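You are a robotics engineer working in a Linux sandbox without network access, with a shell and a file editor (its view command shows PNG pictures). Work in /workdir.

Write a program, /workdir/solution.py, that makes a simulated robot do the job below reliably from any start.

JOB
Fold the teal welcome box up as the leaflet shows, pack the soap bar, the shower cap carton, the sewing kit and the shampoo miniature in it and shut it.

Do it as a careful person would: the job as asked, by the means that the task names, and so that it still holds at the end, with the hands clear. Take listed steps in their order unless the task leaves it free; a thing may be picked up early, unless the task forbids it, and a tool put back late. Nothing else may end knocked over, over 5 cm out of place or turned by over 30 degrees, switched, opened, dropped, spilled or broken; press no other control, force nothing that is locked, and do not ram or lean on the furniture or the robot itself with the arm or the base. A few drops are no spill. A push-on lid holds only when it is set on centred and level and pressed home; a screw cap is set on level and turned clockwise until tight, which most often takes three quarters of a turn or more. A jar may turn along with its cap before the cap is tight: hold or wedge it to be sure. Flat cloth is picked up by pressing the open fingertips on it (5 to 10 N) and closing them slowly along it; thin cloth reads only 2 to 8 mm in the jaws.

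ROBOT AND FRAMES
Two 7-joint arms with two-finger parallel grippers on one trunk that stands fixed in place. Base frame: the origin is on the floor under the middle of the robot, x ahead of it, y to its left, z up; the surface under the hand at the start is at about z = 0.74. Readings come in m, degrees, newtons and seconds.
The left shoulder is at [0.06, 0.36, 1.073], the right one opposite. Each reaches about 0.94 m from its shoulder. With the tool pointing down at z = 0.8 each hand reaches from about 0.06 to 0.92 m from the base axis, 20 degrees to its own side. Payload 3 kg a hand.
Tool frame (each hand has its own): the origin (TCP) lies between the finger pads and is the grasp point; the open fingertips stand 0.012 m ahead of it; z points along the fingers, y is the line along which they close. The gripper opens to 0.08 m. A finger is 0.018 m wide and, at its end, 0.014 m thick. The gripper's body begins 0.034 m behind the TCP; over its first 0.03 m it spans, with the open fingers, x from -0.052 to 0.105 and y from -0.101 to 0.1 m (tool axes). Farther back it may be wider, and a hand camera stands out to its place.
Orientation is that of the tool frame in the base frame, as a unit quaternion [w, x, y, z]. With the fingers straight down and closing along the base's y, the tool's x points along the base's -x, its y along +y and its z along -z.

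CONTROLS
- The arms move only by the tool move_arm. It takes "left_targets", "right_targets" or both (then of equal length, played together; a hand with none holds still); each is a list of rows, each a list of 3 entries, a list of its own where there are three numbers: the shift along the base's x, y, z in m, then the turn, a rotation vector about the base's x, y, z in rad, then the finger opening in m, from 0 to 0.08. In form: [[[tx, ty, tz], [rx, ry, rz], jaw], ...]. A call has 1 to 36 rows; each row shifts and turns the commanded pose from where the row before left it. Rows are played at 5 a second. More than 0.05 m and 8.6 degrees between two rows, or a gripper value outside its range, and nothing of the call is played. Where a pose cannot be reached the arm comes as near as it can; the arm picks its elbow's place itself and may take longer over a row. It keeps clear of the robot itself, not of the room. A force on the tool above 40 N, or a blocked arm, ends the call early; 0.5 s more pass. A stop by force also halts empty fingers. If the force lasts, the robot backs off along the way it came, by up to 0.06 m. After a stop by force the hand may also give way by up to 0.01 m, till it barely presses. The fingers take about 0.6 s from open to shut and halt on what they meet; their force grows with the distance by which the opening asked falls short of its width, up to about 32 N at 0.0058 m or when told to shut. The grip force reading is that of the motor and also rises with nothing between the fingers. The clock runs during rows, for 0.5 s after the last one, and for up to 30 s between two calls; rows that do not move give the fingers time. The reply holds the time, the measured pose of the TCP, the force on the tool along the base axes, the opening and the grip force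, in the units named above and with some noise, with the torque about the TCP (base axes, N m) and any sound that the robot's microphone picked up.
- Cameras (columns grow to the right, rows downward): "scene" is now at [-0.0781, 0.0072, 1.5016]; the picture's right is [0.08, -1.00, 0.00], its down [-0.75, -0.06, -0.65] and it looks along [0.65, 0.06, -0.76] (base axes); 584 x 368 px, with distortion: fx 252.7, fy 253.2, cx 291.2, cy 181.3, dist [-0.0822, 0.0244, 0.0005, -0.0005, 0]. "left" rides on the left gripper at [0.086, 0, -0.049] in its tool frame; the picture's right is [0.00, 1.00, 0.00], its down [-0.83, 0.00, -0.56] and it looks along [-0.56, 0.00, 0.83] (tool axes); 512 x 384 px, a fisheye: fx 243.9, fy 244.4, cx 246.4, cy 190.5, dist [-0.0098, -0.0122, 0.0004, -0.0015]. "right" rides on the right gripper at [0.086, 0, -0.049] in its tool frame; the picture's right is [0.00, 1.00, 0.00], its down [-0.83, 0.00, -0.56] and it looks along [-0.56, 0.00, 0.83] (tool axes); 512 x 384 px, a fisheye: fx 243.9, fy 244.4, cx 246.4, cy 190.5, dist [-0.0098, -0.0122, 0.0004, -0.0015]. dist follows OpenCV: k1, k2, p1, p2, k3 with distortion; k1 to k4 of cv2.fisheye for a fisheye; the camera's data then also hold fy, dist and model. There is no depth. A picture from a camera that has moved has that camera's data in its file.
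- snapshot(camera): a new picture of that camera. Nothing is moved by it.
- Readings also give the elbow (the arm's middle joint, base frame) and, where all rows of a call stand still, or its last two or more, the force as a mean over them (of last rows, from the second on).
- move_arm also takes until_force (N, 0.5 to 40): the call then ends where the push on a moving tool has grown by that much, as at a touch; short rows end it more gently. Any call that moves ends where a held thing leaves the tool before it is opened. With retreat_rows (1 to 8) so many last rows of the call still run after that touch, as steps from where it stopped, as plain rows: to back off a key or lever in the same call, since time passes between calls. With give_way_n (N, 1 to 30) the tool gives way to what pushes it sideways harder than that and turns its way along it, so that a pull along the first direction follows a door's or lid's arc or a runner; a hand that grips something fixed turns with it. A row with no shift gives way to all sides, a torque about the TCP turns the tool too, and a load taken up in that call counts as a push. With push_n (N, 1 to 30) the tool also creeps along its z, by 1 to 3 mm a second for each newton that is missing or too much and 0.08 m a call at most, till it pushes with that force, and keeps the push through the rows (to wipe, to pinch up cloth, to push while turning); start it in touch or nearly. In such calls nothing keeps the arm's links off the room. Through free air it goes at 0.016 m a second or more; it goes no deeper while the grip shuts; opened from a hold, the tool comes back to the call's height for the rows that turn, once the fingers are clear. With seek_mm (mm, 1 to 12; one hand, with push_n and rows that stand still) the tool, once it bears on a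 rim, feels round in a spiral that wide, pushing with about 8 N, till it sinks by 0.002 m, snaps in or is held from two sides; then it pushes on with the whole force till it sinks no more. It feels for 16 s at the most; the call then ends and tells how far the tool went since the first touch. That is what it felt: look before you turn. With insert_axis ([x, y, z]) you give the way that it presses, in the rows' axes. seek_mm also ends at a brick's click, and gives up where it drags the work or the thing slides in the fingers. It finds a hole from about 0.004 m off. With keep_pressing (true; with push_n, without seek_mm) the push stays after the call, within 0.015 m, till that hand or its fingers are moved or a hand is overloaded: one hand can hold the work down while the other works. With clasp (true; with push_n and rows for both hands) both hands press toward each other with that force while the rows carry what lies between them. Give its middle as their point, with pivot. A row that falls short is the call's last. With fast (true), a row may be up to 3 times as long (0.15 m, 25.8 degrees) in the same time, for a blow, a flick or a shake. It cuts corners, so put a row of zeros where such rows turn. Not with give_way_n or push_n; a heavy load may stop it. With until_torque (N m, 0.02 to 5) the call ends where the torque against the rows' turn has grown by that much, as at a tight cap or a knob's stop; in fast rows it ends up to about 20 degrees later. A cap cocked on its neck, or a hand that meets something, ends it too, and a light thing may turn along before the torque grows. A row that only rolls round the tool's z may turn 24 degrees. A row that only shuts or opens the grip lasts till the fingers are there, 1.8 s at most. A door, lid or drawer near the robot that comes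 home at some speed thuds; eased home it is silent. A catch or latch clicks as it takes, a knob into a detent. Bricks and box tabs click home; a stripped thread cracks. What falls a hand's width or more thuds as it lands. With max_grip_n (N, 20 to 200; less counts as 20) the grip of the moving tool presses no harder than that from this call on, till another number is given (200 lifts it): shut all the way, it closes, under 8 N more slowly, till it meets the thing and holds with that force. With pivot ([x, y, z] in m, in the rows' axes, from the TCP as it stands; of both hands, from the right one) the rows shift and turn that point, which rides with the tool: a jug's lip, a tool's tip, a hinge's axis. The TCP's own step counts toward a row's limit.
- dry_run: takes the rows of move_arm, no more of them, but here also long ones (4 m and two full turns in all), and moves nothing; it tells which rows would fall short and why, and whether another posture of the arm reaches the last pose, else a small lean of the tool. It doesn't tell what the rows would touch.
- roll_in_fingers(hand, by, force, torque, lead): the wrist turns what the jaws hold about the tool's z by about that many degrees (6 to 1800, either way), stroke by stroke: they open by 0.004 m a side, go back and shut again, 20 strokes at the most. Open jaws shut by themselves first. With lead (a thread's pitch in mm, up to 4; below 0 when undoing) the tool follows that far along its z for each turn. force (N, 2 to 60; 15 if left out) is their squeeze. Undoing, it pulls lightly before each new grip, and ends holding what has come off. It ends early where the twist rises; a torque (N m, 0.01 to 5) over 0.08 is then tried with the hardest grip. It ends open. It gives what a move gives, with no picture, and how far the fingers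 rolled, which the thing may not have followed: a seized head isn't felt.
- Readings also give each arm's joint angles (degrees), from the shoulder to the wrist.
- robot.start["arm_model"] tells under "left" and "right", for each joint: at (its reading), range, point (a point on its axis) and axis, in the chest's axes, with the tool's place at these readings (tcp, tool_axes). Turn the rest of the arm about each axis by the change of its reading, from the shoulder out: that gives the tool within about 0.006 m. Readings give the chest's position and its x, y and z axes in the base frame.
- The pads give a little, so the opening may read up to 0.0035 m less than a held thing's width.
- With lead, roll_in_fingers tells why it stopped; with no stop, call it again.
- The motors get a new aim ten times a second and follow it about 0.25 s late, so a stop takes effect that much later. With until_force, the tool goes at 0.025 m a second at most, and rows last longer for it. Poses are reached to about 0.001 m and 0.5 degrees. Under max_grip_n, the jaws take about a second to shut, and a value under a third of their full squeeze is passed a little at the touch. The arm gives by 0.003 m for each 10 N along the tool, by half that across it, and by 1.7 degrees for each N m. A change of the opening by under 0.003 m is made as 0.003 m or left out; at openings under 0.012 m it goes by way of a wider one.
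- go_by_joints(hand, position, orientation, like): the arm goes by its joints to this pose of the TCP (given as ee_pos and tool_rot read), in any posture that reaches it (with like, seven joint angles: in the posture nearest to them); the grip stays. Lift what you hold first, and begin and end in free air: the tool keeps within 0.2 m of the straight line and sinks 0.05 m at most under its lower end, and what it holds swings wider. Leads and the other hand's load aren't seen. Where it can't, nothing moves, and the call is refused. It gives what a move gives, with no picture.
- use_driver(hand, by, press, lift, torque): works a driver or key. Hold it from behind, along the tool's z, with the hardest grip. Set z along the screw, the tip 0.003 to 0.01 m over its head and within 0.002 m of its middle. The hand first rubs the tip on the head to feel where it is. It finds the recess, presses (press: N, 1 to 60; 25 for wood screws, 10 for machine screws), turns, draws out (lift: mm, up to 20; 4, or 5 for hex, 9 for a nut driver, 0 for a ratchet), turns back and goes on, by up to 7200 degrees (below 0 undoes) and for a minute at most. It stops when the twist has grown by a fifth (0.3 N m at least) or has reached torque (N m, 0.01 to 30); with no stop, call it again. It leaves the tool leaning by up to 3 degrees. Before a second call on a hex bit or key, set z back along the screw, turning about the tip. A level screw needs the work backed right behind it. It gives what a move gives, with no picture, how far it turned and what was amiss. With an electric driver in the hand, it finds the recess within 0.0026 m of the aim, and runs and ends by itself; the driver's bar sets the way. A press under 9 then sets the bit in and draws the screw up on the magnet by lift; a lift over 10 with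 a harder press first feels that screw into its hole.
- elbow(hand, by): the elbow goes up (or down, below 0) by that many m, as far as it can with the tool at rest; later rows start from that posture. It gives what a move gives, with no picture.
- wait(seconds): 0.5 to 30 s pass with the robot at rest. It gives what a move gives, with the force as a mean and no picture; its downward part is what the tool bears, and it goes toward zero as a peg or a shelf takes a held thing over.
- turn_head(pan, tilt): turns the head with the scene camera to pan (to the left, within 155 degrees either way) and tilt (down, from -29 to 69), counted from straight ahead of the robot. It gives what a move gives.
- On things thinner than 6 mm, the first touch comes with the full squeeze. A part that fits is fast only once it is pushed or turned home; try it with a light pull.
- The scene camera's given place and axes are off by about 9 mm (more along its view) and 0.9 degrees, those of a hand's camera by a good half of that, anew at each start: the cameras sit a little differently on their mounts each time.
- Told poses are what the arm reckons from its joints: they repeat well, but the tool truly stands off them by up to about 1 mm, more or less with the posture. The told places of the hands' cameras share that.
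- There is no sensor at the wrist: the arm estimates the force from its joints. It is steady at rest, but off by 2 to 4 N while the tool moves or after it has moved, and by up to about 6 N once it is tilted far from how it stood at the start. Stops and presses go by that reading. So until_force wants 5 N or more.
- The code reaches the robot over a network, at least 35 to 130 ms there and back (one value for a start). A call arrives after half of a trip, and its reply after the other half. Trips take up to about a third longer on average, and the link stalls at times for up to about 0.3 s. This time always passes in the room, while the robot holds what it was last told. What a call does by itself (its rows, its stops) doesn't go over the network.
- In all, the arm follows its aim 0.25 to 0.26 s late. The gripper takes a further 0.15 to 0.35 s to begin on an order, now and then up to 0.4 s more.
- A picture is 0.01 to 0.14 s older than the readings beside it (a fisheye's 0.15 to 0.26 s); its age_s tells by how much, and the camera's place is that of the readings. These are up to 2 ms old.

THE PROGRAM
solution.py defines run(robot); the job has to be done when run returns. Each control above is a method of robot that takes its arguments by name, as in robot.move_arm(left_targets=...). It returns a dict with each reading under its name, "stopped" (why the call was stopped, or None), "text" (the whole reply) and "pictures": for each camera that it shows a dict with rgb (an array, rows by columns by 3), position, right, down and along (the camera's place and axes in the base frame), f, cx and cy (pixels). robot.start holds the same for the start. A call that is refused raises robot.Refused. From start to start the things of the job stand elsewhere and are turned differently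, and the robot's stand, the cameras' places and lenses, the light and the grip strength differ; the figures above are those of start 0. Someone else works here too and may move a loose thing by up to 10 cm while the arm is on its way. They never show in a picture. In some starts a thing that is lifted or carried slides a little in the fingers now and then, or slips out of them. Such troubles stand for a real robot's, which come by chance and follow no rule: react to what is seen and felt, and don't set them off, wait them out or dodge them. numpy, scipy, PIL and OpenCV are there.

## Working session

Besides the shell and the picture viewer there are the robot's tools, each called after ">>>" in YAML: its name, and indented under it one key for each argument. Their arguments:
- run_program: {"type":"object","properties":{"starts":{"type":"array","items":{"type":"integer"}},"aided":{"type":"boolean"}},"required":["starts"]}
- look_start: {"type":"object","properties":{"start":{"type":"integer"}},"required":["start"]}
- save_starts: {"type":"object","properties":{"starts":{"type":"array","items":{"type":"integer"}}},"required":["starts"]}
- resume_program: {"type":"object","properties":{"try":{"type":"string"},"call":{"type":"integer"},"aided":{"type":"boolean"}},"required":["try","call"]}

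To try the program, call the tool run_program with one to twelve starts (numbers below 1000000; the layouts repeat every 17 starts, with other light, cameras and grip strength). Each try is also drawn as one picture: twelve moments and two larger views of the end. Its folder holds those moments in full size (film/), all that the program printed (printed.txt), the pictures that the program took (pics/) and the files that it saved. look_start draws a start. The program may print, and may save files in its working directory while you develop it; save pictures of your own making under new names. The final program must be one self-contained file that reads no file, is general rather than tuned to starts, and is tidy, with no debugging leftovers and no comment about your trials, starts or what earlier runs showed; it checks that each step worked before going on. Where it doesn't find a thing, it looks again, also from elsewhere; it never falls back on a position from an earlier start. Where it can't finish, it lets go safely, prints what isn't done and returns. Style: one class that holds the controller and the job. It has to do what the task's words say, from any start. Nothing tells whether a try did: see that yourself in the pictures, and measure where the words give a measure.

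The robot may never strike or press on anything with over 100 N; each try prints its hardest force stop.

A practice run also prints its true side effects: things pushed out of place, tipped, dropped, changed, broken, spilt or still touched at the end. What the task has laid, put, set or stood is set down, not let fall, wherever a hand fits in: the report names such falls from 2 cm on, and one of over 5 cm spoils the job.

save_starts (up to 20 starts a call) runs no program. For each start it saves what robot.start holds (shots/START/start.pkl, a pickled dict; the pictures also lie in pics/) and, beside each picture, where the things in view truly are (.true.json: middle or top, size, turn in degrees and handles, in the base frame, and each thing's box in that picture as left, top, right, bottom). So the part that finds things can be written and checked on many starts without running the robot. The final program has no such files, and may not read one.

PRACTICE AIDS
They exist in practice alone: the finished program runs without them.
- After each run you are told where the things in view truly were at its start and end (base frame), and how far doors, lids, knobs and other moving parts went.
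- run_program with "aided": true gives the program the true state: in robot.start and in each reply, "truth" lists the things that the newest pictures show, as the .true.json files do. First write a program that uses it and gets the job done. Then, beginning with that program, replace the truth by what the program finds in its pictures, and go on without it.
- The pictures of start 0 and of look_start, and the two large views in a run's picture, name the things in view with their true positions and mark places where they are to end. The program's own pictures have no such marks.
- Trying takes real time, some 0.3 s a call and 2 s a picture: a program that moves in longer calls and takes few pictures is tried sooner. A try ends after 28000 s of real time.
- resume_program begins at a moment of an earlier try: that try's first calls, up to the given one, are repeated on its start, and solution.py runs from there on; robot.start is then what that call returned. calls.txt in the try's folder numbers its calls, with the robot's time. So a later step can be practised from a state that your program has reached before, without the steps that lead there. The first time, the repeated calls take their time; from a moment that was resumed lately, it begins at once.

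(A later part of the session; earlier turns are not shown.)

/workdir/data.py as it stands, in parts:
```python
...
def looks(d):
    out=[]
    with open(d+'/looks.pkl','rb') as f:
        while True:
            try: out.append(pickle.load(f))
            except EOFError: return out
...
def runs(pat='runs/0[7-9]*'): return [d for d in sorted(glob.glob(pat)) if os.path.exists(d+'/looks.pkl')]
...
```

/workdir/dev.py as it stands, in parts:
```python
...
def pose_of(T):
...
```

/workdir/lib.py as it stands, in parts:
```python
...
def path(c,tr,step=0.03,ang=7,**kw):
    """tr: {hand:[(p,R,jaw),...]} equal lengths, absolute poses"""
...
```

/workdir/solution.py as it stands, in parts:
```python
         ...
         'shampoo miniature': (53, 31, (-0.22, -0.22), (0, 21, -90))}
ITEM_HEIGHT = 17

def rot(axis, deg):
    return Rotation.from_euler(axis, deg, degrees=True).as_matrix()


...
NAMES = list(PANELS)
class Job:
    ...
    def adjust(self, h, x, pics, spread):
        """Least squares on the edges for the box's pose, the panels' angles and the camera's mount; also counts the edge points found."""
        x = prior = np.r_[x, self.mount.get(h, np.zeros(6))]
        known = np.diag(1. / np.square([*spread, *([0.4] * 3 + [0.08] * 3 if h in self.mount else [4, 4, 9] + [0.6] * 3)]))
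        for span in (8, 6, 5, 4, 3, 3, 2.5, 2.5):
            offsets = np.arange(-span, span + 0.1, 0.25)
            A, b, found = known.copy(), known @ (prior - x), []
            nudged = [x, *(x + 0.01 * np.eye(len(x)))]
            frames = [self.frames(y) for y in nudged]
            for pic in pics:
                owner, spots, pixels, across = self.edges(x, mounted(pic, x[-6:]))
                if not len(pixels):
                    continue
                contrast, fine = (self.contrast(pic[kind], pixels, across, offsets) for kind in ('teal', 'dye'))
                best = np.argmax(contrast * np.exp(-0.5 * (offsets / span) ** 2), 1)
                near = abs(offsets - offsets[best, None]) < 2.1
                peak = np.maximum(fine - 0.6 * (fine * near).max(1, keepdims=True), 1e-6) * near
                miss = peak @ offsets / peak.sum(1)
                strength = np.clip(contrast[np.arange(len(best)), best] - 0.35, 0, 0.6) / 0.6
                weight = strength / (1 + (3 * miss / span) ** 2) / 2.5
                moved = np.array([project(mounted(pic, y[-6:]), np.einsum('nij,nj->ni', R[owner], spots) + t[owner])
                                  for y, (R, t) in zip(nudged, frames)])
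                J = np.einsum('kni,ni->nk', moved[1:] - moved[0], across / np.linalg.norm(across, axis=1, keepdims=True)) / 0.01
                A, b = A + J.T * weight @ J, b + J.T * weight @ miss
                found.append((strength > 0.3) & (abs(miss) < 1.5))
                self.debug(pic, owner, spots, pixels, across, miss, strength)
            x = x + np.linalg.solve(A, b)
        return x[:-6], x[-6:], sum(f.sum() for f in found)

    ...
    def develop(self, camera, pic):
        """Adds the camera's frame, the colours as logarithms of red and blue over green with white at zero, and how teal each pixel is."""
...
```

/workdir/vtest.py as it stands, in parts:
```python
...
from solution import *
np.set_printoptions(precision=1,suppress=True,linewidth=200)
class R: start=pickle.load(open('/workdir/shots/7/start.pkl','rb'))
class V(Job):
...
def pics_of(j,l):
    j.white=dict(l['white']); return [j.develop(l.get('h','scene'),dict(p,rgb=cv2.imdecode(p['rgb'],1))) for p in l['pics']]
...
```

View /workdir/runs/083_start75/film.png

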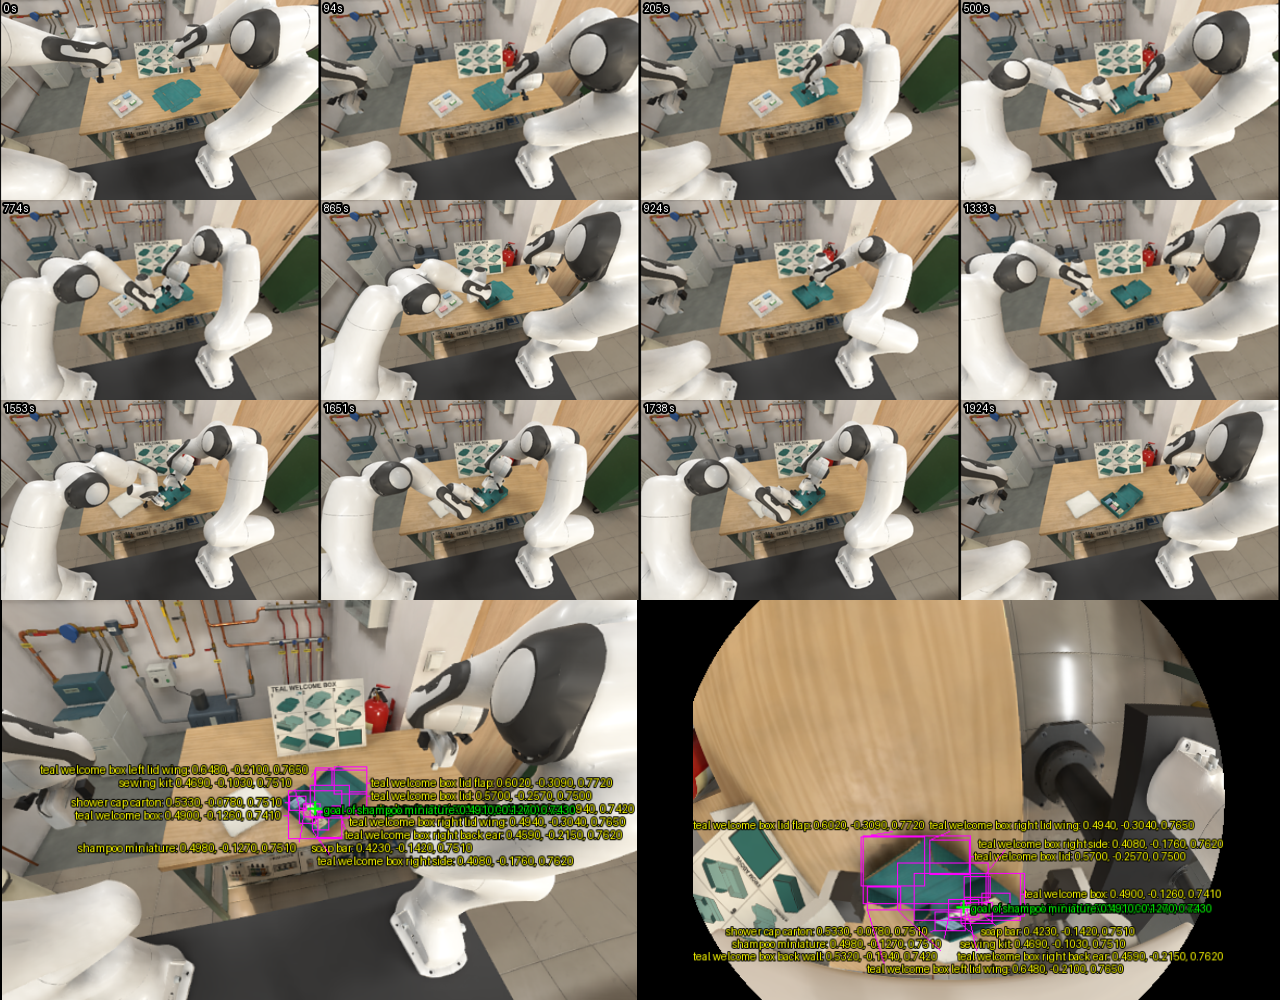

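```bash
cd /workdir; sed -n 810,850p runs/083_start75/calls.txt | cut -c1-220; awk '/== roll/,/== raise the lid/' runs/083_start75/log.txt | cut -c1-170; for s in 63 64 65 66 67 68 70 71 76; do echo "== $s"; awk '/== shut/,0' runs/083_start$s/log.txt | cut -c1-200 | grep -E "clamp|over|tucked|#.* down|lid R|pressed|!"; done
```

```text
810 1501.5 s move_arm
811 1504.9 s go_by_joints
812 1505.1 s snapshot
813 1506.4 s move_arm
814 1510.1 s go_by_joints
815 1511.3 s move_arm
816 1512.8 s move_arm
817 1514.8 s move_arm
818 1515.8 s move_arm
819 1516.9 s move_arm
820 1517.7 s move_arm
821 1518.6 s move_arm
822 1520.9 s go_by_joints
823 1522.1 s move_arm
824 1524.0 s move_arm
825 1527.1 s move_arm
826 1530.3 s move_arm
827 1539.0 s wait
828 1541.0 s move_arm
829 1542.6 s move_arm
830 1543.8 s move_arm
831 1546.0 s move_arm
832 1552.9 s move_arm
833 1553.0 s snapshot
834 1553.8 s move_arm
835 1554.7 s move_arm
836 1556.1 s move_arm
837 1557.3 s move_arm
838 1559.1 s move_arm
839 1562.7 s move_arm
840 1562.8 s snapshot
841 1564.3 s move_arm
842 1566.1 s move_arm
843 1567.3 s move_arm
844 1568.6 s move_arm
845 1568.7 s snapshot
846 1571.2 s move_arm
847 1572.4 s move_arm
848 1574.7 s go_by_joints
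849 1576.0 s move_arm
850 1576.8 s move_arm
== roll the front wall over #294
#336 L16 l 2 ok 571 4/0 554,-211,203 [5.5 1.3 1.7] WT=8/9 9 8 8 6 16 14 11 10 7 <<<
#378 L17 l 2 ok 572 3/0 554,-212,203 [5.3 1.5 1.9] WT=14/15 9 8 6 5 12 10 7 5 11 <<<
#411 L18 l 2 ok 573 4/0 555,-213,203 [ 4.7 -0.   1.9] FW=32/29 WT=12/17  <<<
#424 up L [  0.8 -48.1  58.5] F[ 4 -7  4] w12.7 g0 | LS=87 lfe=90 rfe=91 FW=91 WT=49 IW=11 BW=3
#425 flat L [ -0.6 -40.3  46.1] F[ 0 -3  8] w12.7 g0 | 
#426 pinch 86 L [ -0.6 -50.1  46.7] F[1 2 2] w43.0 g1 | 
#427 pinch 92 L [ -0.7 -49.4  41.3] F[0 0 4] w46.0 g1 | 
#428 pinch 105 L [ -0.6 -45.8  34.7] F[ 1 -2  5] w41.0 g0 | 
#430 pinch 120 L [ -1.  -44.4  29.2] F[ 0 -1  8] w37.2 g1 | LS=90 WT=98 IW=14 BW=-0
#436 pinch 135 L [ -1.4 -43.5  23. ] F[ 0 -3 11] w33.8 g1 | 
#438 pinch 142 L [ -1.5 -43.7  17.1] F[1 1 8] w33.5 g2 | IW=37
#440 T31 L [ -1.3 -43.3  11.2] F[1 0 9] w31.2 g2 | IW=46
   ! #441 stopped in row 5 (left hand): the held thing left the tool; the commanded pose is now the measured one
#443 T27 L [ -0.3 -46.6   5.7] F[1 1 4] w28.0 g3 | IW=53
#445 T24 L [ -0.  -48.6   4.8] F[0 2 1] w24.5 g4 | FW=88 IW=60
#447 T20 L [ -0.4 -50.6   5.2] F[1 1 0] w22.0 g12 | WT=89 IW=72
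#449 T16 L [ -0.3 -52.7   4.9] F[0 0 4] w18.0 g9 | WT=79 IW=88
   ! #450 stopped in row 4 (left hand): the held thing left the tool; the commanded pose is now the measured one
#452 T12 L [ -0.3 -54.4   4.7] F[ 0 -1  0] w12.3 g0 | WT=71 IW=105
#454 T0 L [  0.  -56.3   4.8] F[1 0 0] w9.2 g37 | FW=90 IW=110
#456 Topen L [ -0.  -56.3   4.7] F[1 0 0] w15.5 g2 | WT=73 IW=98
#459 Tregrip L [ -0.  -56.2  12.8] F[1 0 0] w9.2 g12 | WT=72 IW=108
#460 push 7 L [ -0.3 -55.4   6.9] F[ 1 -1  1] w9.2 g18 | 
#461 push 6 L [  0.1 -55.3   7. ] F[-1  1  2] w9.5 g19 | 
#462 push 5 L [ -0.1 -54.9   7.5] F[ 1 -2  5] w10.0 g22 | 
   ! #463 heard: click, click
#463 push 4 L [ -0.7 -54.1   8.7] F[ 0 -2  7] w11.0 g20 | 
== raise the lid's wings and flap #467
== 63
#870 clamp R [  0.4 210.4  12.7] F[ 0 -1  2] w2.9 g18 | 
#878 over L [ -0.8 -49.7  49.8] F[-2  0 16] w50.0 g0 R [ 0.5 44.6 51.1] F[2 3 6] w52.5 g1 | lbe=90 rbe=90 WT=92 IW=87 BW=91 LID=56
#885 tucked L [ -0.7 -47.1  61.6] F[-3 -9  3] w50.0 g0 R [-0.  43.6 44.6] F[1 6 3] w52.5 g1 | BW=84 LID=75 FLAP=99
#886 down L [ -0.9 -48.7  56.1] F[-3 -9  3] w50.0 g0 R [-0.2 42.6 41.4] F[1 9 5] w52.9 g2 | 
#890 lid R [-0.7 37.3 38.2] F[1 2 3] w52.4 g0 | BW=86 LID=88 FLAP=90
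#908 pressed L [ -0.6 -50.1  44. ] F[-1 -3 12] w70.0 g0 | LID=93 lw=96 FLAP=86
== 64
#839 clamp R [  0.2 211.5  16.6] F[ 1 -1  7] w2.6 g22 | 
#847 over L [ -0.2 -49.   50.3] F[-2  1 15] w49.9 g1 R [ 0.2 44.5 51.7] F[1 0 6] w52.8 g1 | lbe=90 rbe=90 WT=82 IW=97 BW=91 LID=55
#854 tucked L [ -0.2 -47.4  60.8] F[-3 -6  4] w49.9 g0 R [ 0.2 43.6 44.6] F[1 5 4] w52.8 g2 | BW=84 LID=74 FLAP=97
#855 down L [ -0.4 -48.7  56.4] F[-1 -5  2] w49.9 g0 R [-0.5 42.  41.5] F[2 7 5] w52.8 g1 | 
#859 lid R [-0.3 38.4 39.1] F[0 2 4] w52.5 g0 | BW=86 LID=87 FLAP=90
#876 pressed L [  0.1 -50.   44.4] F[-2 -1 11] w69.7 g0 | LID=93 lw=95 rw=96 FLAP=85
== 65
#908 clamp R [  0.2 209.9  12.9] F[ 2 -3 -2] w2.8 g29 | 
#916 over L [ -0.6 -48.1  50.1] F[-1  0 16] w50.1 g0 R [ 0.  45.1 51.5] F[-1  1  4] w51.8 g1 | lbe=90 rbe=90 WT=91 IW=88 BW=91 LID=57
#923 tucked L [ -0.6 -46.7  61. ] F[-1 -8  0] w50.1 g0 R [ 0.3 43.9 44.4] F[-1  7  0] w52.4 g2 | BW=84 LID=75 FLAP=100
#924 down L [ -0.8 -49.4  55.7] F[-2 -9  1] w50.1 g0 R [-0.6 42.4 41.7] F[-2  8  2] w52.4 g2 | 
#928 lid R [-0.  37.4 37.8] F[0 1 2] w51.5 g0 | BW=86 LID=88 FLAP=90
#946 pressed L [  0.2 -50.2  44.4] F[ 0 -2 10] w70.0 g0 | LID=93 lw=97 FLAP=86
== 66
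#780 clamp R [  0.  211.5  13.8] F[-2  2  0] w2.9 g22 | 
#788 over L [ -0.1 -49.9  50.2] F[ 0 -1 17] w49.7 g0 R [ 0.1 45.1 51.5] F[-2  4  6] w52.6 g1 | lbe=90 rbe=90 WT=81 IW=98 BW=91 LID=56
#795 tucked L [ -0.3 -47.   61.6] F[ 1 -8  1] w49.7 g0 R [-0.2 43.9 44.8] F[-2  7  4] w52.6 g1 | BW=84 LID=74 FLAP=100
#796 down L [ -0.9 -48.4  56.9] F[  1 -11   1] w49.7 g0 R [-0.7 42.9 41.9] F[-1 11  4] w52.9 g2 | 
#800 lid R [-0.6 37.4 38.6] F[-1  3  5] w52.6 g1 | BW=86 LID=88 FLAP=90
#818 pressed L [ -0.5 -49.8  44.5] F[-2 -1 10] w69.5 g0 | LID=93 FLAP=86
== 67
#776 clamp R [  0.1 211.   13.7] F[-2 -1  2] w3.0 g18 | 
#784 over L [  0.4 -50.2  49.9] F[ 1 -1 17] w50.1 g0 R [ 0.1 45.1 52.3] F[-2  3  5] w52.5 g1 | lbe=90 rbe=90 WT=88 IW=91 BW=91 LID=54
#791 tucked L [ -0.6 -46.7  61. ] F[  0 -10   2] w50.1 g0 R [ 0.2 44.  44.7] F[0 7 3] w52.5 g1 | BW=84 LID=74 FLAP=101
#792 down L [ -1.1 -48.9  56.1] F[  0 -11   3] w50.1 g0 R [-0.5 42.6 41.6] F[ 0 10  5] w52.5 g1 | 
#796 lid R [-0.2 38.5 38.8] F[-1  3  4] w52.2 g0 | BW=86 LID=87 FLAP=90
#814 pressed L [  0.1 -49.9  43.9] F[ 1 -2 11] w70.2 g0 | LID=93 FLAP=86
== 68
#829 clamp R [  0.2 210.1  12.6] F[ 0 -2  1] w2.9 g22 | 
#837 over L [  0.2 -48.4  50.6] F[ 1  1 14] w49.9 g0 R [-0.4 44.9 51.6] F[1 1 3] w52.0 g0 | lbe=90 rbe=90 WT=84 IW=95 BW=91 LID=56
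#844 tucked L [ -1.1 -47.4  61. ] F[ 1 -8  3] w49.9 g0 R [-0.3 43.3 44.7] F[0 5 2] w52.0 g1 | BW=84 LID=74 FLAP=100
#845 down L [ -1.5 -49.7  56.5] F[ 2 -9  3] w49.9 g0 R [-0.7 41.6 41.5] F[1 7 6] w52.0 g0 | 
#849 lid R [-0.5 37.4 39.4] F[1 1 5] w51.7 g0 | BW=86 LID=87 FLAP=90
#867 pressed L [  0.1 -49.7  44.4] F[ 1 -1 10] w69.7 g0 | WT=86 LID=93 lw=95 FLAP=85
== 70
#766 clamp R [  0.6 210.7  13.1] F[ 2 -2 -2] w2.8 g21 | 
#774 over L [  0.2 -48.7  49.6] F[ 1  0 16] w49.6 g0 R [ 0.1 44.9 51.3] F[0 1 2] w52.4 g1 | lbe=90 rbe=90 WT=91 IW=88 BW=91 LID=56
#781 tucked L [ -1.3 -46.7  61. ] F[ 0 -6 -2] w49.6 g0 R [-0.1 43.9 44.7] F[-1  4  0] w52.4 g1 | BW=84 LID=74 FLAP=102
#782 down L [ -1.1 -49.   56.2] F[ 1 -8 -2] w49.6 g0 R [-0.6 42.5 41.7] F[0 7 1] w52.8 g2 | 
#786 lid R [-0.2 37.5 38.9] F[-1  1  2] w52.0 g0 | BW=86 LID=87 FLAP=90
#804 pressed L [  0.1 -49.9  43.8] F[ 2 -2 10] w69.6 g0 | LID=93 FLAP=86
== 71
#799 clamp R [  0.3 211.1  13.5] F[ 0 -2  1] w2.9 g19 | 
#807 over L [ -0.1 -49.1  49.7] F[ 1 -1 18] w49.9 g0 R [-0.4 44.5 51.6] F[1 3 4] w52.5 g1 | lbe=90 rbe=90 WT=90 IW=89 BW=91 LID=56
#814 tucked L [ -0.7 -46.7  61.2] F[-1 -6  0] w49.9 g0 R [-0.8 44.1 44.7] F[0 7 2] w52.8 g2 | BW=84 LID=74 FLAP=98
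#815 down L [ -0.9 -49.2  55.8] F[  0 -10   0] w49.9 g0 R [-1.2 42.  41.7] F[ 1 10  6] w52.8 g2 | 
#819 lid R [-0.5 37.6 38.3] F[0 0 3] w52.2 g0 | BW=86 LID=88 FLAP=90
#837 pressed L [ -0.2 -49.9  43.8] F[ 0 -2  9] w69.9 g0 | LID=93 rw=96 FLAP=86
== 76
#906 clamp R [  0.1 210.2  13.3] F[ 1 -1 -1] w2.9 g21 | 
#914 over L [ -1.4 -49.2  50.1] F[-1  0 16] w49.4 g0 R [ 0.4 44.5 51.8] F[-1  2  3] w51.8 g0 | lbe=90 rbe=90 WT=89 IW=90 BW=91 LID=55
#921 tucked L [ -0.3 -46.7  61.1] F[ -1 -10   3] w49.7 g0 R [-0.1 43.8 45. ] F[-1  6  0] w51.8 g0 | BW=84 LID=74 FLAP=102
#922 down L [ -0.9 -48.7  56.1] F[  0 -11   4] w49.7 g0 R [-0.3 42.8 41.8] F[-2 10  3] w52.3 g2 | 
#926 lid R [-0.4 37.6 38.3] F[-1  3  4] w51.8 g0 | BW=86 LID=88 FLAP=90
#944 pressed L [ -0.7 -50.5  44.2] F[-3 -1 10] w69.4 g0 | LID=93 FLAP=86
```

```bash
cd /workdir; cat data.py; cat /tmp/evalall.py; cat /tmp/ed.py; nproc; for d in runs/08[123]_start*; do echo -n "$d "; grep -E "^#[0-9]+ L[0-9]+ [lr] 3 " $d/log.txt | awk '{printf "%s %s ", $3, $0 ~ /\[/ ? substr($0, index($0,"["), index($0,"]")-index($0,"[")+1) : ""}'; echo; done
```

```text
import pickle,glob,os,numpy as np
def looks(d):
    out=[]
    with open(d+'/looks.pkl','rb') as f:
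        while True:
            try: out.append(pickle.load(f))
            except EOFError: return out
def first(d):
    with open(d+'/looks.pkl','rb') as f: return pickle.load(f)
def runs(pat='runs/0[7-9]*'): return [d for d in sorted(glob.glob(pat)) if os.path.exists(d+'/looks.pkl')]
def number(d): return int(d.split('start')[-1])
import sys; sys.path.insert(0,'/workdir')
from vtest import *
import collections
acc=collections.defaultdict(list)
pat=sys.argv[1] if len(sys.argv)>1 else 'runs/080*'
for d in data.runs(pat):
    L=[l for l in data.looks(d) if l['kind']=='fit']; j=V(R); M={}
    for l in L[:24]:
        if l["angle"]["inner wall"]>90 and l["names"][:1]==("front wall",): break
        n=l['names']
        if len(l['pics'])<2 or any(k not in l['T'] for k in n): continue
        l['mount']=dict(M); ok,e,err=refit(j,l); M=dict(j.mount)
        if not ok: print('NO',d,n); continue
        e[:2]=rot('z',-j.box[2])[:2,:2]@e[:2]
        for k,v in zip('xya',e): acc[l['h'][0]+' '+k].append(v)
        for k in n:
            a=l['T'][k]['now']; acc[dev.AB[k][-2:].upper().replace('LS','S').replace('RS','S').replace('LW','W').replace('RW','W')+('<16' if a<16 else '<60' if a<60 else '')].append(err[k])
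print('; '.join('%s n%d %.1f±%.1f[%.1f,%.1f]'%(k,len(v),np.median(v),np.std(v),min(v),max(v)) for k,v in sorted(acc.items())))
s=open('/workdir/solution.py').read()
def rep(a,b):
    global s
    assert s.count(a)==1,(s.count(a),a)
    s=s.replace(a,b)
def between(a,b,new):
    global s
    i=s.index(a); k=s.index(b,i); s=s[:i]+new+s[k:]
def save(): open('/workdir/solution.py','w').write(s)
2
runs/081_start45 
runs/082_start51 r [0.3 0.3 0.1] l [0.1 0.1 0.1] 
runs/082_start52 r [-0.9 -0.3 -0.7] l [ 0.3 -0.3  0.3] 
runs/082_start53 r [-1.2 -0.9  1.3] l [ 0.3 -0.2 -0.4] 
runs/082_start54 r [-0.8  1.2 -0. ] l [ 0.3  0.  -0.6] 
runs/082_start55 r [ 0.  -0.1 -0.1] l [-0.4  0.2  1. ] 
runs/082_start56 r [-0.1  0.4 -0.2] l [0.3 0.2 0.1] 
runs/082_start57 r [-0.4 -0.4  0.1] l [-0.6  0.3  0.6] 
runs/082_start58 r [0.6 0.1 0.6] l [ 0.3 -0.9  0.4] 
runs/082_start59 r [-0.4 -0.3 -0.2] l [-1.4  0.   0.3] 
runs/082_start60 r [-3.  -1.4  1.7] l [-1.  -0.5  1. ] 
runs/082_start61 r [ 2.1 -1.5  0.8] l [ 0.4 -0.9  0.2] 
runs/082_start62 r [-0.6 -1.6  0.4] l [-0.3 -0.9  0.5] 
runs/083_start63 r [ 0.4 -1.  -0. ] l [ 0.2 -1.1 -0.4] 
runs/083_start64 r [ 0.4 -0.1  0.7] l [-1.1 -0.7  0.1] 
runs/083_start65 r [ 0.2  0.1 -0.2] l [ 0.5 -0.2 -0.3] 
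runs/083_start66 r [ 0.   0.5 -0.1] l [-1.3  0.7  0.3] 
runs/083_start67 r [ 0.2  0.2 -0. ] l [-1.3  0.3 -0.5] 
runs/083_start68 r [-0.6  0.5  0.4] l [-1.   0.3  0.1] 
runs/083_start70 r [ 0.3 -0.1  0. ] l [ 0.1 -0.7 -0. ] 
runs/083_start71 r [-0.2  0.9 -0.2] l [-1.1  0.5  0.7] 
runs/083_start73 r [-1.4 -0.1 -0.3] l [-1.7 -1.   1.2] 
runs/083_start75 r [-0.4 -1.1  0.2] l [ 0.7 -0.6  2. ] 
runs/083_start76 r [-1.   0.1  0.9] l [-0.  -0.1 -0.8] 
runs/083_start77 r [-1.8 -0.7  0.6] l [ 0.7 -0.1 -0.5] 
```

```bash
cd /workdir; cat vtest.py; cat > /tmp/mnt.py <<'E'
import sys; sys.path.insert(0,'/workdir')
from vtest import *
for d in data.runs('runs/08[23]*')[::2]+['runs/083_start75']:
    L=[l for l in data.looks(d) if l['kind']=='fit' and l['h']=='left' and len(l['pics'])>1]
    j=V(R); out=[]
    for l in L[:1]:
        T=l['T']; b=dev.pose_of(T); j.white=dict(l['white']); j.mount={}
        pics=[j.develop('left',dict(p,rgb=cv2.imdecode(p['rgb'],1))) for p in l['pics']]
        x=np.r_[b,[T[n]['now'] if n in T else l['angle'][n] if n in l['angle'] else 0 for n in NAMES]]
        x[3]=0
        _,m,f=j.adjust('left',x,pics,[.01]*3+[.3]*len(NAMES))
        print(d[-7:],'true',m[:3],m[3:].round(2),'est',L[1]['mount']['left'][:3],L[1]['mount']['left'][3:].round(2))
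E
sed -i 's/precision=1/precision=2/' /tmp/mnt.py; python3 - <<'E'
import sys; sys.path.insert(0,'/workdir')
exec(open('/tmp/mnt.py').read().replace("for d in data","np.set_printoptions(precision=2)\nfor d in data",1))
E
```

```text
"""Replays saved looks (new format). usage: vtest.py run idx... [-d] (-d draws /tmp/a.png)"""
import sys,time,pickle,numpy as np,cv2,data,dev
from solution import *
np.set_printoptions(precision=1,suppress=True,linewidth=200)
class R: start=pickle.load(open('/workdir/shots/7/start.pkl','rb'))
class V(Job):
    def debug(s,pic,*a): s.dbg[id(pic['rgb'])]=(pic,*a)
def draw(j,z=2):
    out=[]
    for pic,owner,spots,px,ac,miss,st in j.dbg.values():
        im=cv2.resize(pic['rgb'][:,:,::-1],None,fx=z,fy=z,interpolation=cv2.INTER_CUBIC)
        for p,m,s in zip(px,miss,st): cv2.circle(im,tuple(np.int32((p*z+(z-1)/2)*8)),10,(0,0,255) if s<.3 else (255,255,255) if abs(m)<.7 else (255,0,255) if m>0 else (0,255,255),-1,cv2.LINE_AA,3)
        out.append(im)
    return out
def pics_of(j,l):
    j.white=dict(l['white']); return [j.develop(l.get('h','scene'),dict(p,rgb=cv2.imdecode(p['rgb'],1))) for p in l['pics']]
def charted(L):
    j=V(R); j.dbg={}; l=[l for l in L if l['kind']=='chart'][-1]; j.box=l['box']; j.chart(pics_of(j,l)[0],l['pose']); return j
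def refit(j,l,mount=True):
    if mount: j.mount=dict(l['mount'])
    j.angle=dict(l['angle']); j.box=l['pose'].copy(); j.dbg={}; ok=j.fit(l['h'],pics_of(j,l),l['pose'],l['names']); b=dev.pose_of(l['T'])
    e=np.zeros(3) if b is None else j.box-b; e[2]=wrap(e[2]); return ok,e,{n:j.angle[n]-l['T'][n]['now'] for n in dev.AB if n in l['T']}
if __name__=='__main__':
    L=data.looks('runs/'+sys.argv[1]); j=V(R); ims=[]
    for i in [int(a) for a in sys.argv[2:] if a!='-d']:
        l=L[i]; ok,e,err=refit(j,l); print(i,l['h'],l['names'],ok,j.found,e,' '.join('%s=%.1f/%.1f'%(dev.AB[n],j.angle[n],l['T'][n]['now']) for n in err if n in l['names'] or abs(err[n])>1),j.mount[l['h']]); ims+=draw(j)
    if '-d' in sys.argv:
        while len(ims)%2: ims.append(ims[0]*0)
        cv2.imwrite('/tmp/a.png',np.vstack([np.hstack(ims[k:k+2]) for k in range(0,len(ims),2)]))Traceback (most recent call last):
  File "<stdin>", line 2, in <module>
  File "<string>", line 12, in <module>
  File "/workdir/solution.py", line 441, in adjust
    self.debug(pic, owner, spots, pixels, across, miss, strength)
    ~~~~~~~~~~^^^^^^^^^^^^^^^^^^^^^^^^^^^^^^^^^^^^^^^^^^^^^^^^^^^
  File "/workdir/vtest.py", line 7, in debug
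    def debug(s,pic,*a): s.dbg[id(pic['rgb'])]=(pic,*a)
                         ^^^^^
AttributeError: 'V' object has no attribute 'dbg'
```

```bash
cd /workdir; sed -i 's/j=V(R); out=\[\]/j=V(R); j.dbg={}/; s/^for d in data/np.set_printoptions(precision=2)\nfor d in data/' /tmp/mnt.py; python3 /tmp/mnt.py; python3 vtest.py 083_start75 $(grep -E "^#[0-9]+ L[0-9]+ l 3 " runs/083_start75/log.txt | sed 's/.* L\([0-9]*\) l.*/\1/') -d
```

```text
start51 true [-2.64  0.54 -1.07] [ 0.28 -0.78  0.26] est [-2.27  0.97 -1.08] [ 0.35 -0.78  0.11]
start53 true [ 2.8   1.16 -6.73] [ 0.41 -0.01 -0.15] est [ 3.71  1.01 -6.48] [ 0.38 -0.26  0.21]
start55 true [-2.25 -0.16 14.77] [-0.4  -0.08  0.19] est [-4.4   0.64 14.79] [-0.26  0.54 -0.58]
start57 true [ 0.75 -0.83 -0.32] [-0.34 -0.32  0.03] est [-0.68 -1.2  -0.68] [-0.38  0.04 -0.46]
start59 true [5.29 3.69 1.24] [-0.52  0.05 -0.33] est [3.54 2.3  0.71] [-0.77  0.29 -0.39]
start61 true [ 2.87 -1.45  1.8 ] [ 0.02 -0.47 -0.3 ] est [ 1.87 -0.45  2.34] [ 0.2  -0.25 -0.42]
start63 true [-4.08 -2.18  3.76] [-0.35 -0.02 -0.03] est [-4.48 -2.44  3.98] [-0.45 -0.09  0.38]
start65 true [-6.37 -0.48 -5.24] [-0.24 -0.15 -0.24] est [-5.61 -0.12 -4.94] [-0.17 -0.33 -0.01]
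start67 true [-1.43 -4.54 12.05] [ 0.04 -0.35 -0.29] est [-0.68 -5.44 11.9 ] [-0.12 -0.69  0.25]
start70 true [ 0.07 -2.48  5.5 ] [-0.02 -0.21  0.37] est [-0.55 -2.29  5.7 ] [ 0.   -0.13  0.45]
start73 true [-0.87 -0.83 -8.38] [-0.09 -0.43 -0.16] est [-6.22 -1.07 -8.1 ] [-0.14  0.57 -0.96]
start76 true [-5.76  5.84 -9.68] [-0.11  0.28 -0.08] est [ -4.43   4.31 -10.  ] [-0.38 -0.15  0.58]
start75 true [-0.2   0.05 -3.27] [-0.09 -0.48  0.27] est [-3.44  2.63 -2.15] [ 0.15  0.62 -1.37]
13 left () True (np.int64(982), array([0., 0.])) [ 0.7 -0.6  2. ] rfe=-38.2/-37.2 lbe=-27.0/-25.7 rbe=-38.3/-37.2 [-3.4  2.6 -2.1  0.2  0.6 -1.4]
```

View /tmp/a.png

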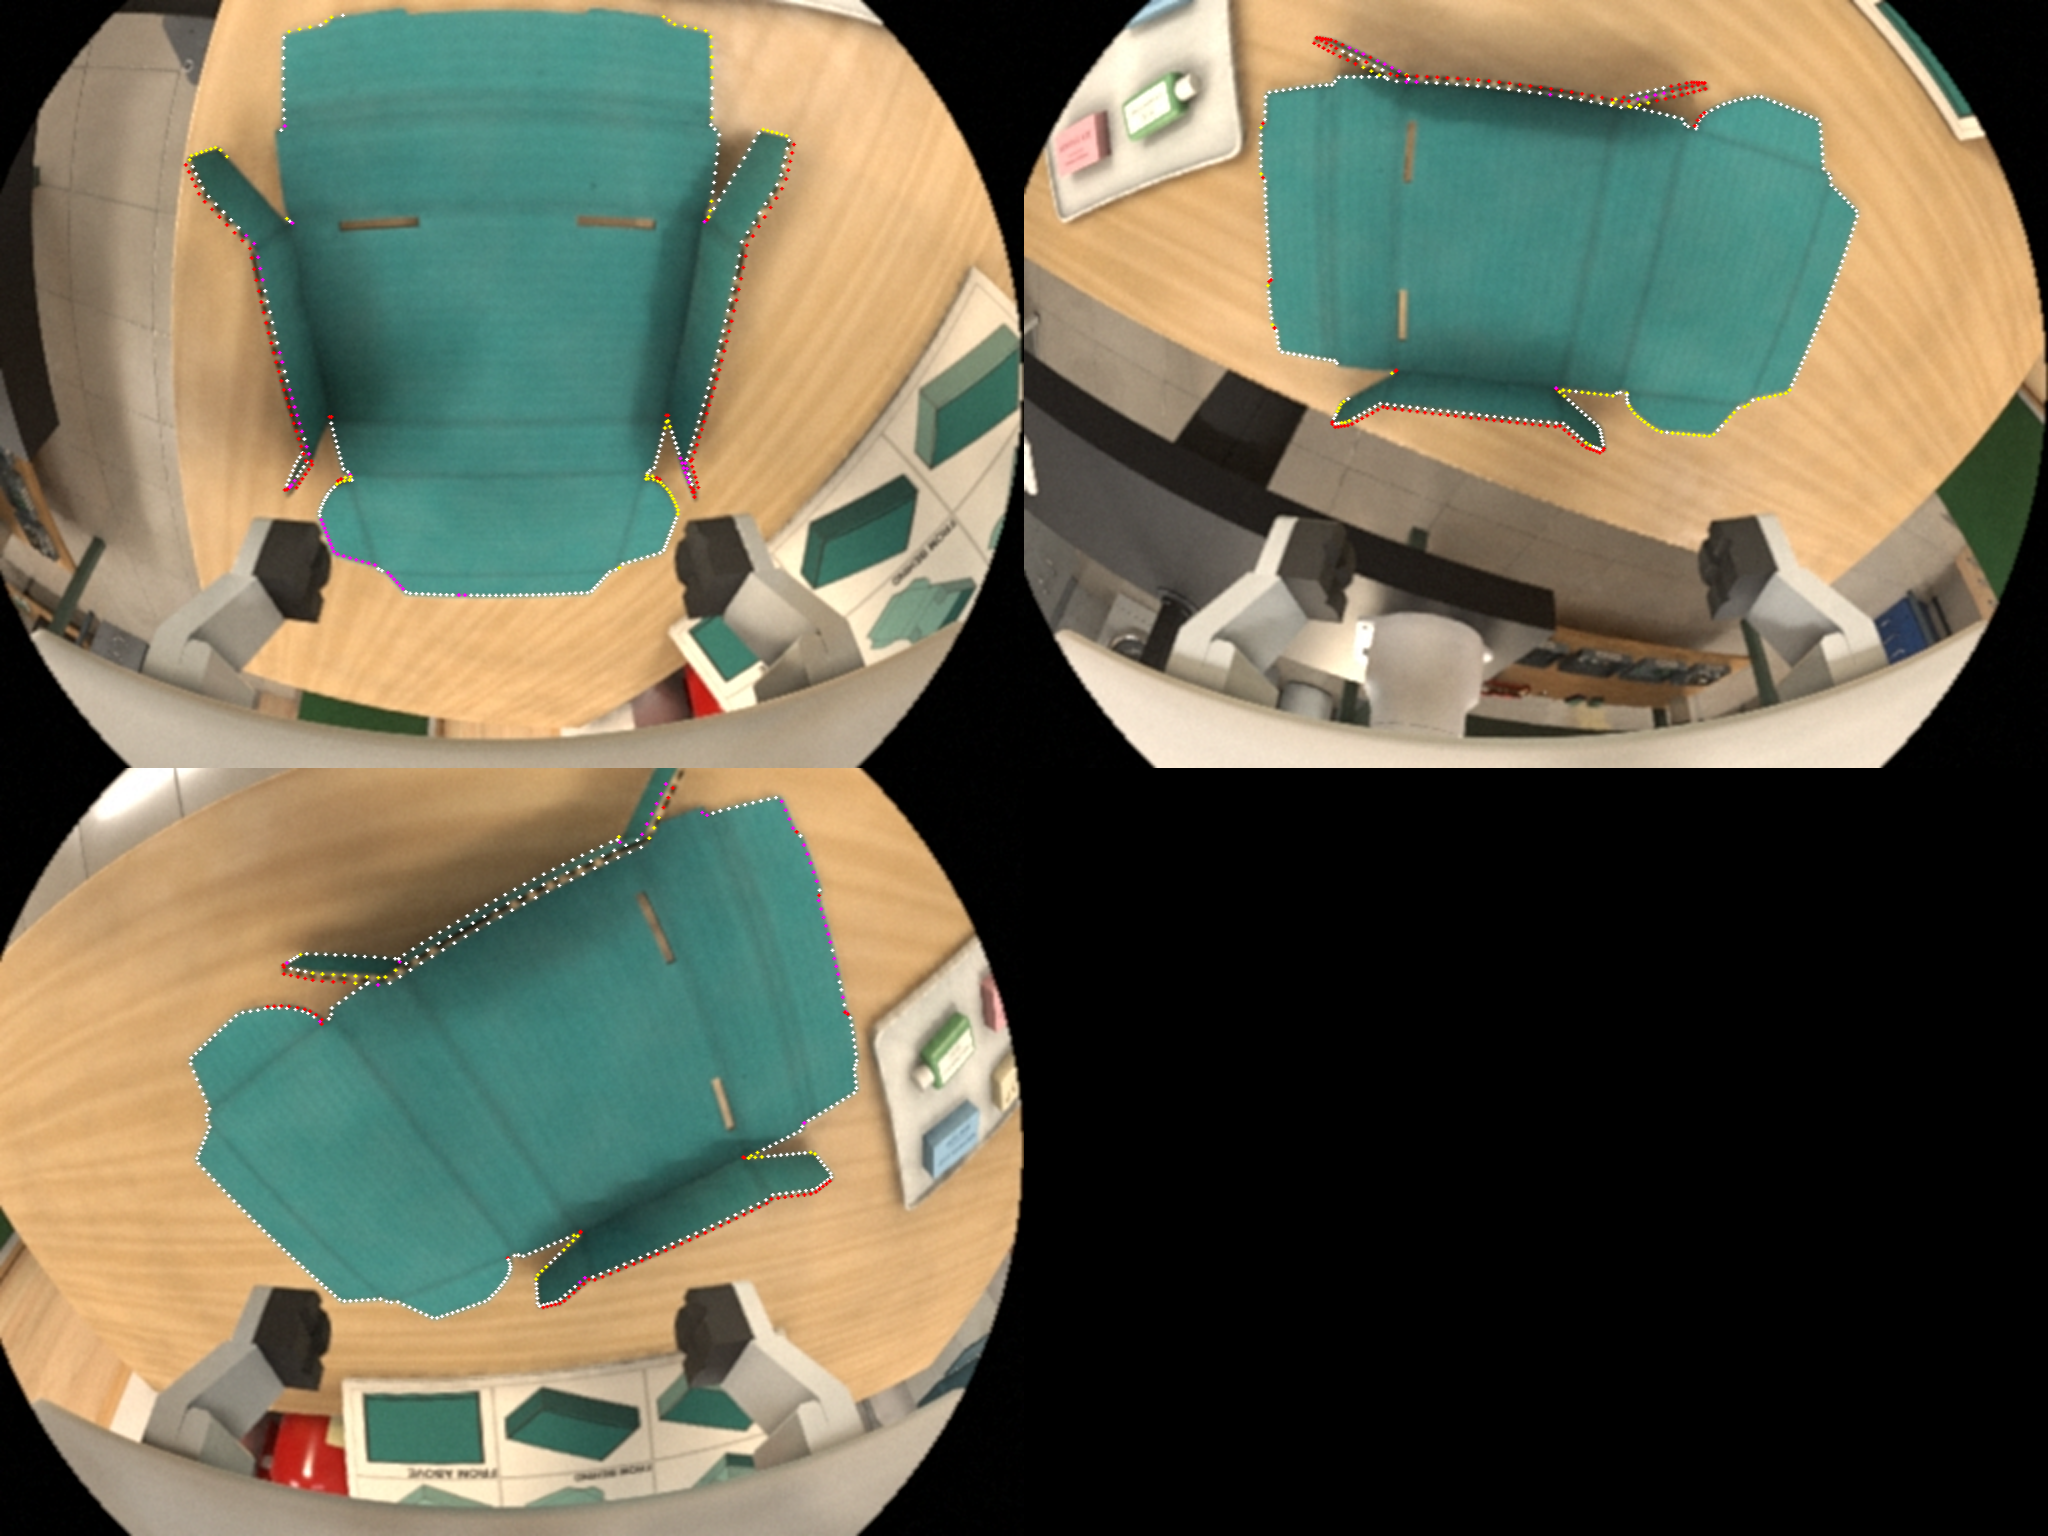

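```bash
cd /workdir; sed -i 's/else \[4, 4, 9\] + \[0.6\] \* 3)/else PRIOR)/; s/^ITEM_HEIGHT = 17/ITEM_HEIGHT = 17\nPRIOR = [4, 4, 9, .6, .6, .6]/' solution.py; cat > /tmp/mnt2.py <<'E'
import sys; sys.path.insert(0,'/workdir')
from vtest import *
import solution, collections
np.set_printoptions(precision=2)
P=[[4,4,9,.6,.6,.6],[3,3,6,.2,.2,.2],[2,2,5,.1,.1,.1],[1,1,3,.06,.06,.06],[1,1,3,.03,.03,.03]]
acc=collections.defaultdict(list)
for d in data.runs('runs/08[23]*')[int(sys.argv[1])::2]:
  A=data.looks(d)
  for h in ('left','right'):
    L=[l for l in A if l['kind']=='fit' and l['h']==h and len(l['pics'])>1]
    j=V(R); j.dbg={}
    def prep(l):
        T=l['T']; b=dev.pose_of(T); return pics_of(j,l),b,np.r_[b,0,[T[n]['now'] if n in T else l['angle'][n] for n in NAMES[1:]]]
    use=[L[0]]+[l for l in L[1:] if not l['names'] and dev.pose_of(l['T']) is not None][-1:]+[l for l in L[1:] if l['names'][-1:] in(('wall top',),('left lid wing',)) and dev.pose_of(l['T']) is not None][:1]
    pre=[prep(l) for l in use]
    for k,p in enumerate(P):
        solution.PRIOR[:]=p; j.mount={}
        for i,(pics,b,x) in enumerate(pre):
            spread=[20,20,10]+[0.01 if n in('base','wall top','inner wall') else 2.5 if abs(a)>3 else .3 for n,a in zip(NAMES,x[3:])]
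            if i==0 and 'm0' in dir(): pass
            y,m,f=j.adjust(h,x,pics,spread)
            if i==0: j.mount[h]=m
            e=y[:3]-b; e[:2]=rot('z',-b[2])[:2,:2]@e[:2]; acc[k,h,i>0].append(e)
pickle.dump(dict(acc),open('/tmp/mnt%s.pkl'%sys.argv[1],'wb'))
E
export OMP_NUM_THREADS=1 OPENBLAS_NUM_THREADS=1; (python3 /tmp/mnt2.py 0 & python3 /tmp/mnt2.py 1; wait); cat > /tmp/mnt3.py <<'E'
import pickle,numpy as np
np.set_printoptions(precision=2,suppress=True)
a,b=[pickle.load(open('/tmp/mnt%d.pkl'%i,'rb')) for i in (0,1)]
for k in sorted(a,key=lambda k:(k[1],k[2],k[0])):
    v=np.array(a[k]+b[k]); print(k,len(v),v.mean(0),v.std(0),abs(v).max(0))
E
python3 /tmp/mnt3.py
```

```text
(0, 'left', False) 24 [0.38 0.08 0.24] [0.67 0.63 0.64] [1.96 1.16 2.03]
(1, 'left', False) 24 [0.26 0.11 0.13] [0.57 0.62 0.34] [1.25 1.21 0.92]
(2, 'left', False) 24 [0.18 0.12 0.09] [0.57 0.62 0.29] [1.29 1.25 0.73]
(3, 'left', False) 24 [0.14 0.13 0.07] [0.59 0.64 0.27] [1.32 1.34 0.75]
(4, 'left', False) 24 [0.12 0.13 0.07] [0.59 0.65 0.28] [1.25 1.37 0.76]
(0, 'left', True) 44 [0.1  0.39 0.24] [1.46 0.64 0.61] [5.49 1.64 1.74]
(1, 'left', True) 44 [0.2  0.38 0.13] [1.06 0.62 0.33] [2.94 1.68 0.76]
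(2, 'left', True) 44 [0.23 0.4  0.09] [0.98 0.64 0.3 ] [2.61 1.63 0.8 ]
(3, 'left', True) 44 [0.24 0.42 0.08] [0.95 0.64 0.29] [2.6  1.57 0.81]
(4, 'left', True) 44 [0.24 0.44 0.08] [0.95 0.65 0.3 ] [2.63 1.56 0.82]
(0, 'right', False) 24 [0.52 0.18 0.25] [1.02 0.5  0.54] [3.24 2.02 1.71]
(1, 'right', False) 24 [0.32 0.18 0.08] [0.81 0.51 0.36] [1.73 2.06 0.8 ]
(2, 'right', False) 24 [0.25 0.16 0.04] [0.83 0.54 0.4 ] [1.97 2.14 0.9 ]
(3, 'right', False) 24 [0.24 0.13 0.03] [0.85 0.55 0.42] [2.12 2.16 0.98]
(4, 'right', False) 24 [0.21 0.11 0.03] [0.87 0.58 0.43] [2.22 2.18 1.04]
(0, 'right', True) 28 [0.35 0.22 0.15] [1.19 0.85 0.46] [3.89 2.49 1.21]
(1, 'right', True) 28 [0.14 0.15 0.06] [0.9  0.62 0.31] [2.35 1.29 0.79]
(2, 'right', True) 28 [0.09 0.12 0.03] [0.99 0.62 0.34] [2.97 1.3  0.94]
(3, 'right', True) 28 [0.08 0.11 0.03] [1.03 0.62 0.35] [3.2  1.28 0.97]
(4, 'right', True) 28 [0.08 0.11 0.02] [1.06 0.62 0.36] [3.39 1.3  1.01]
```

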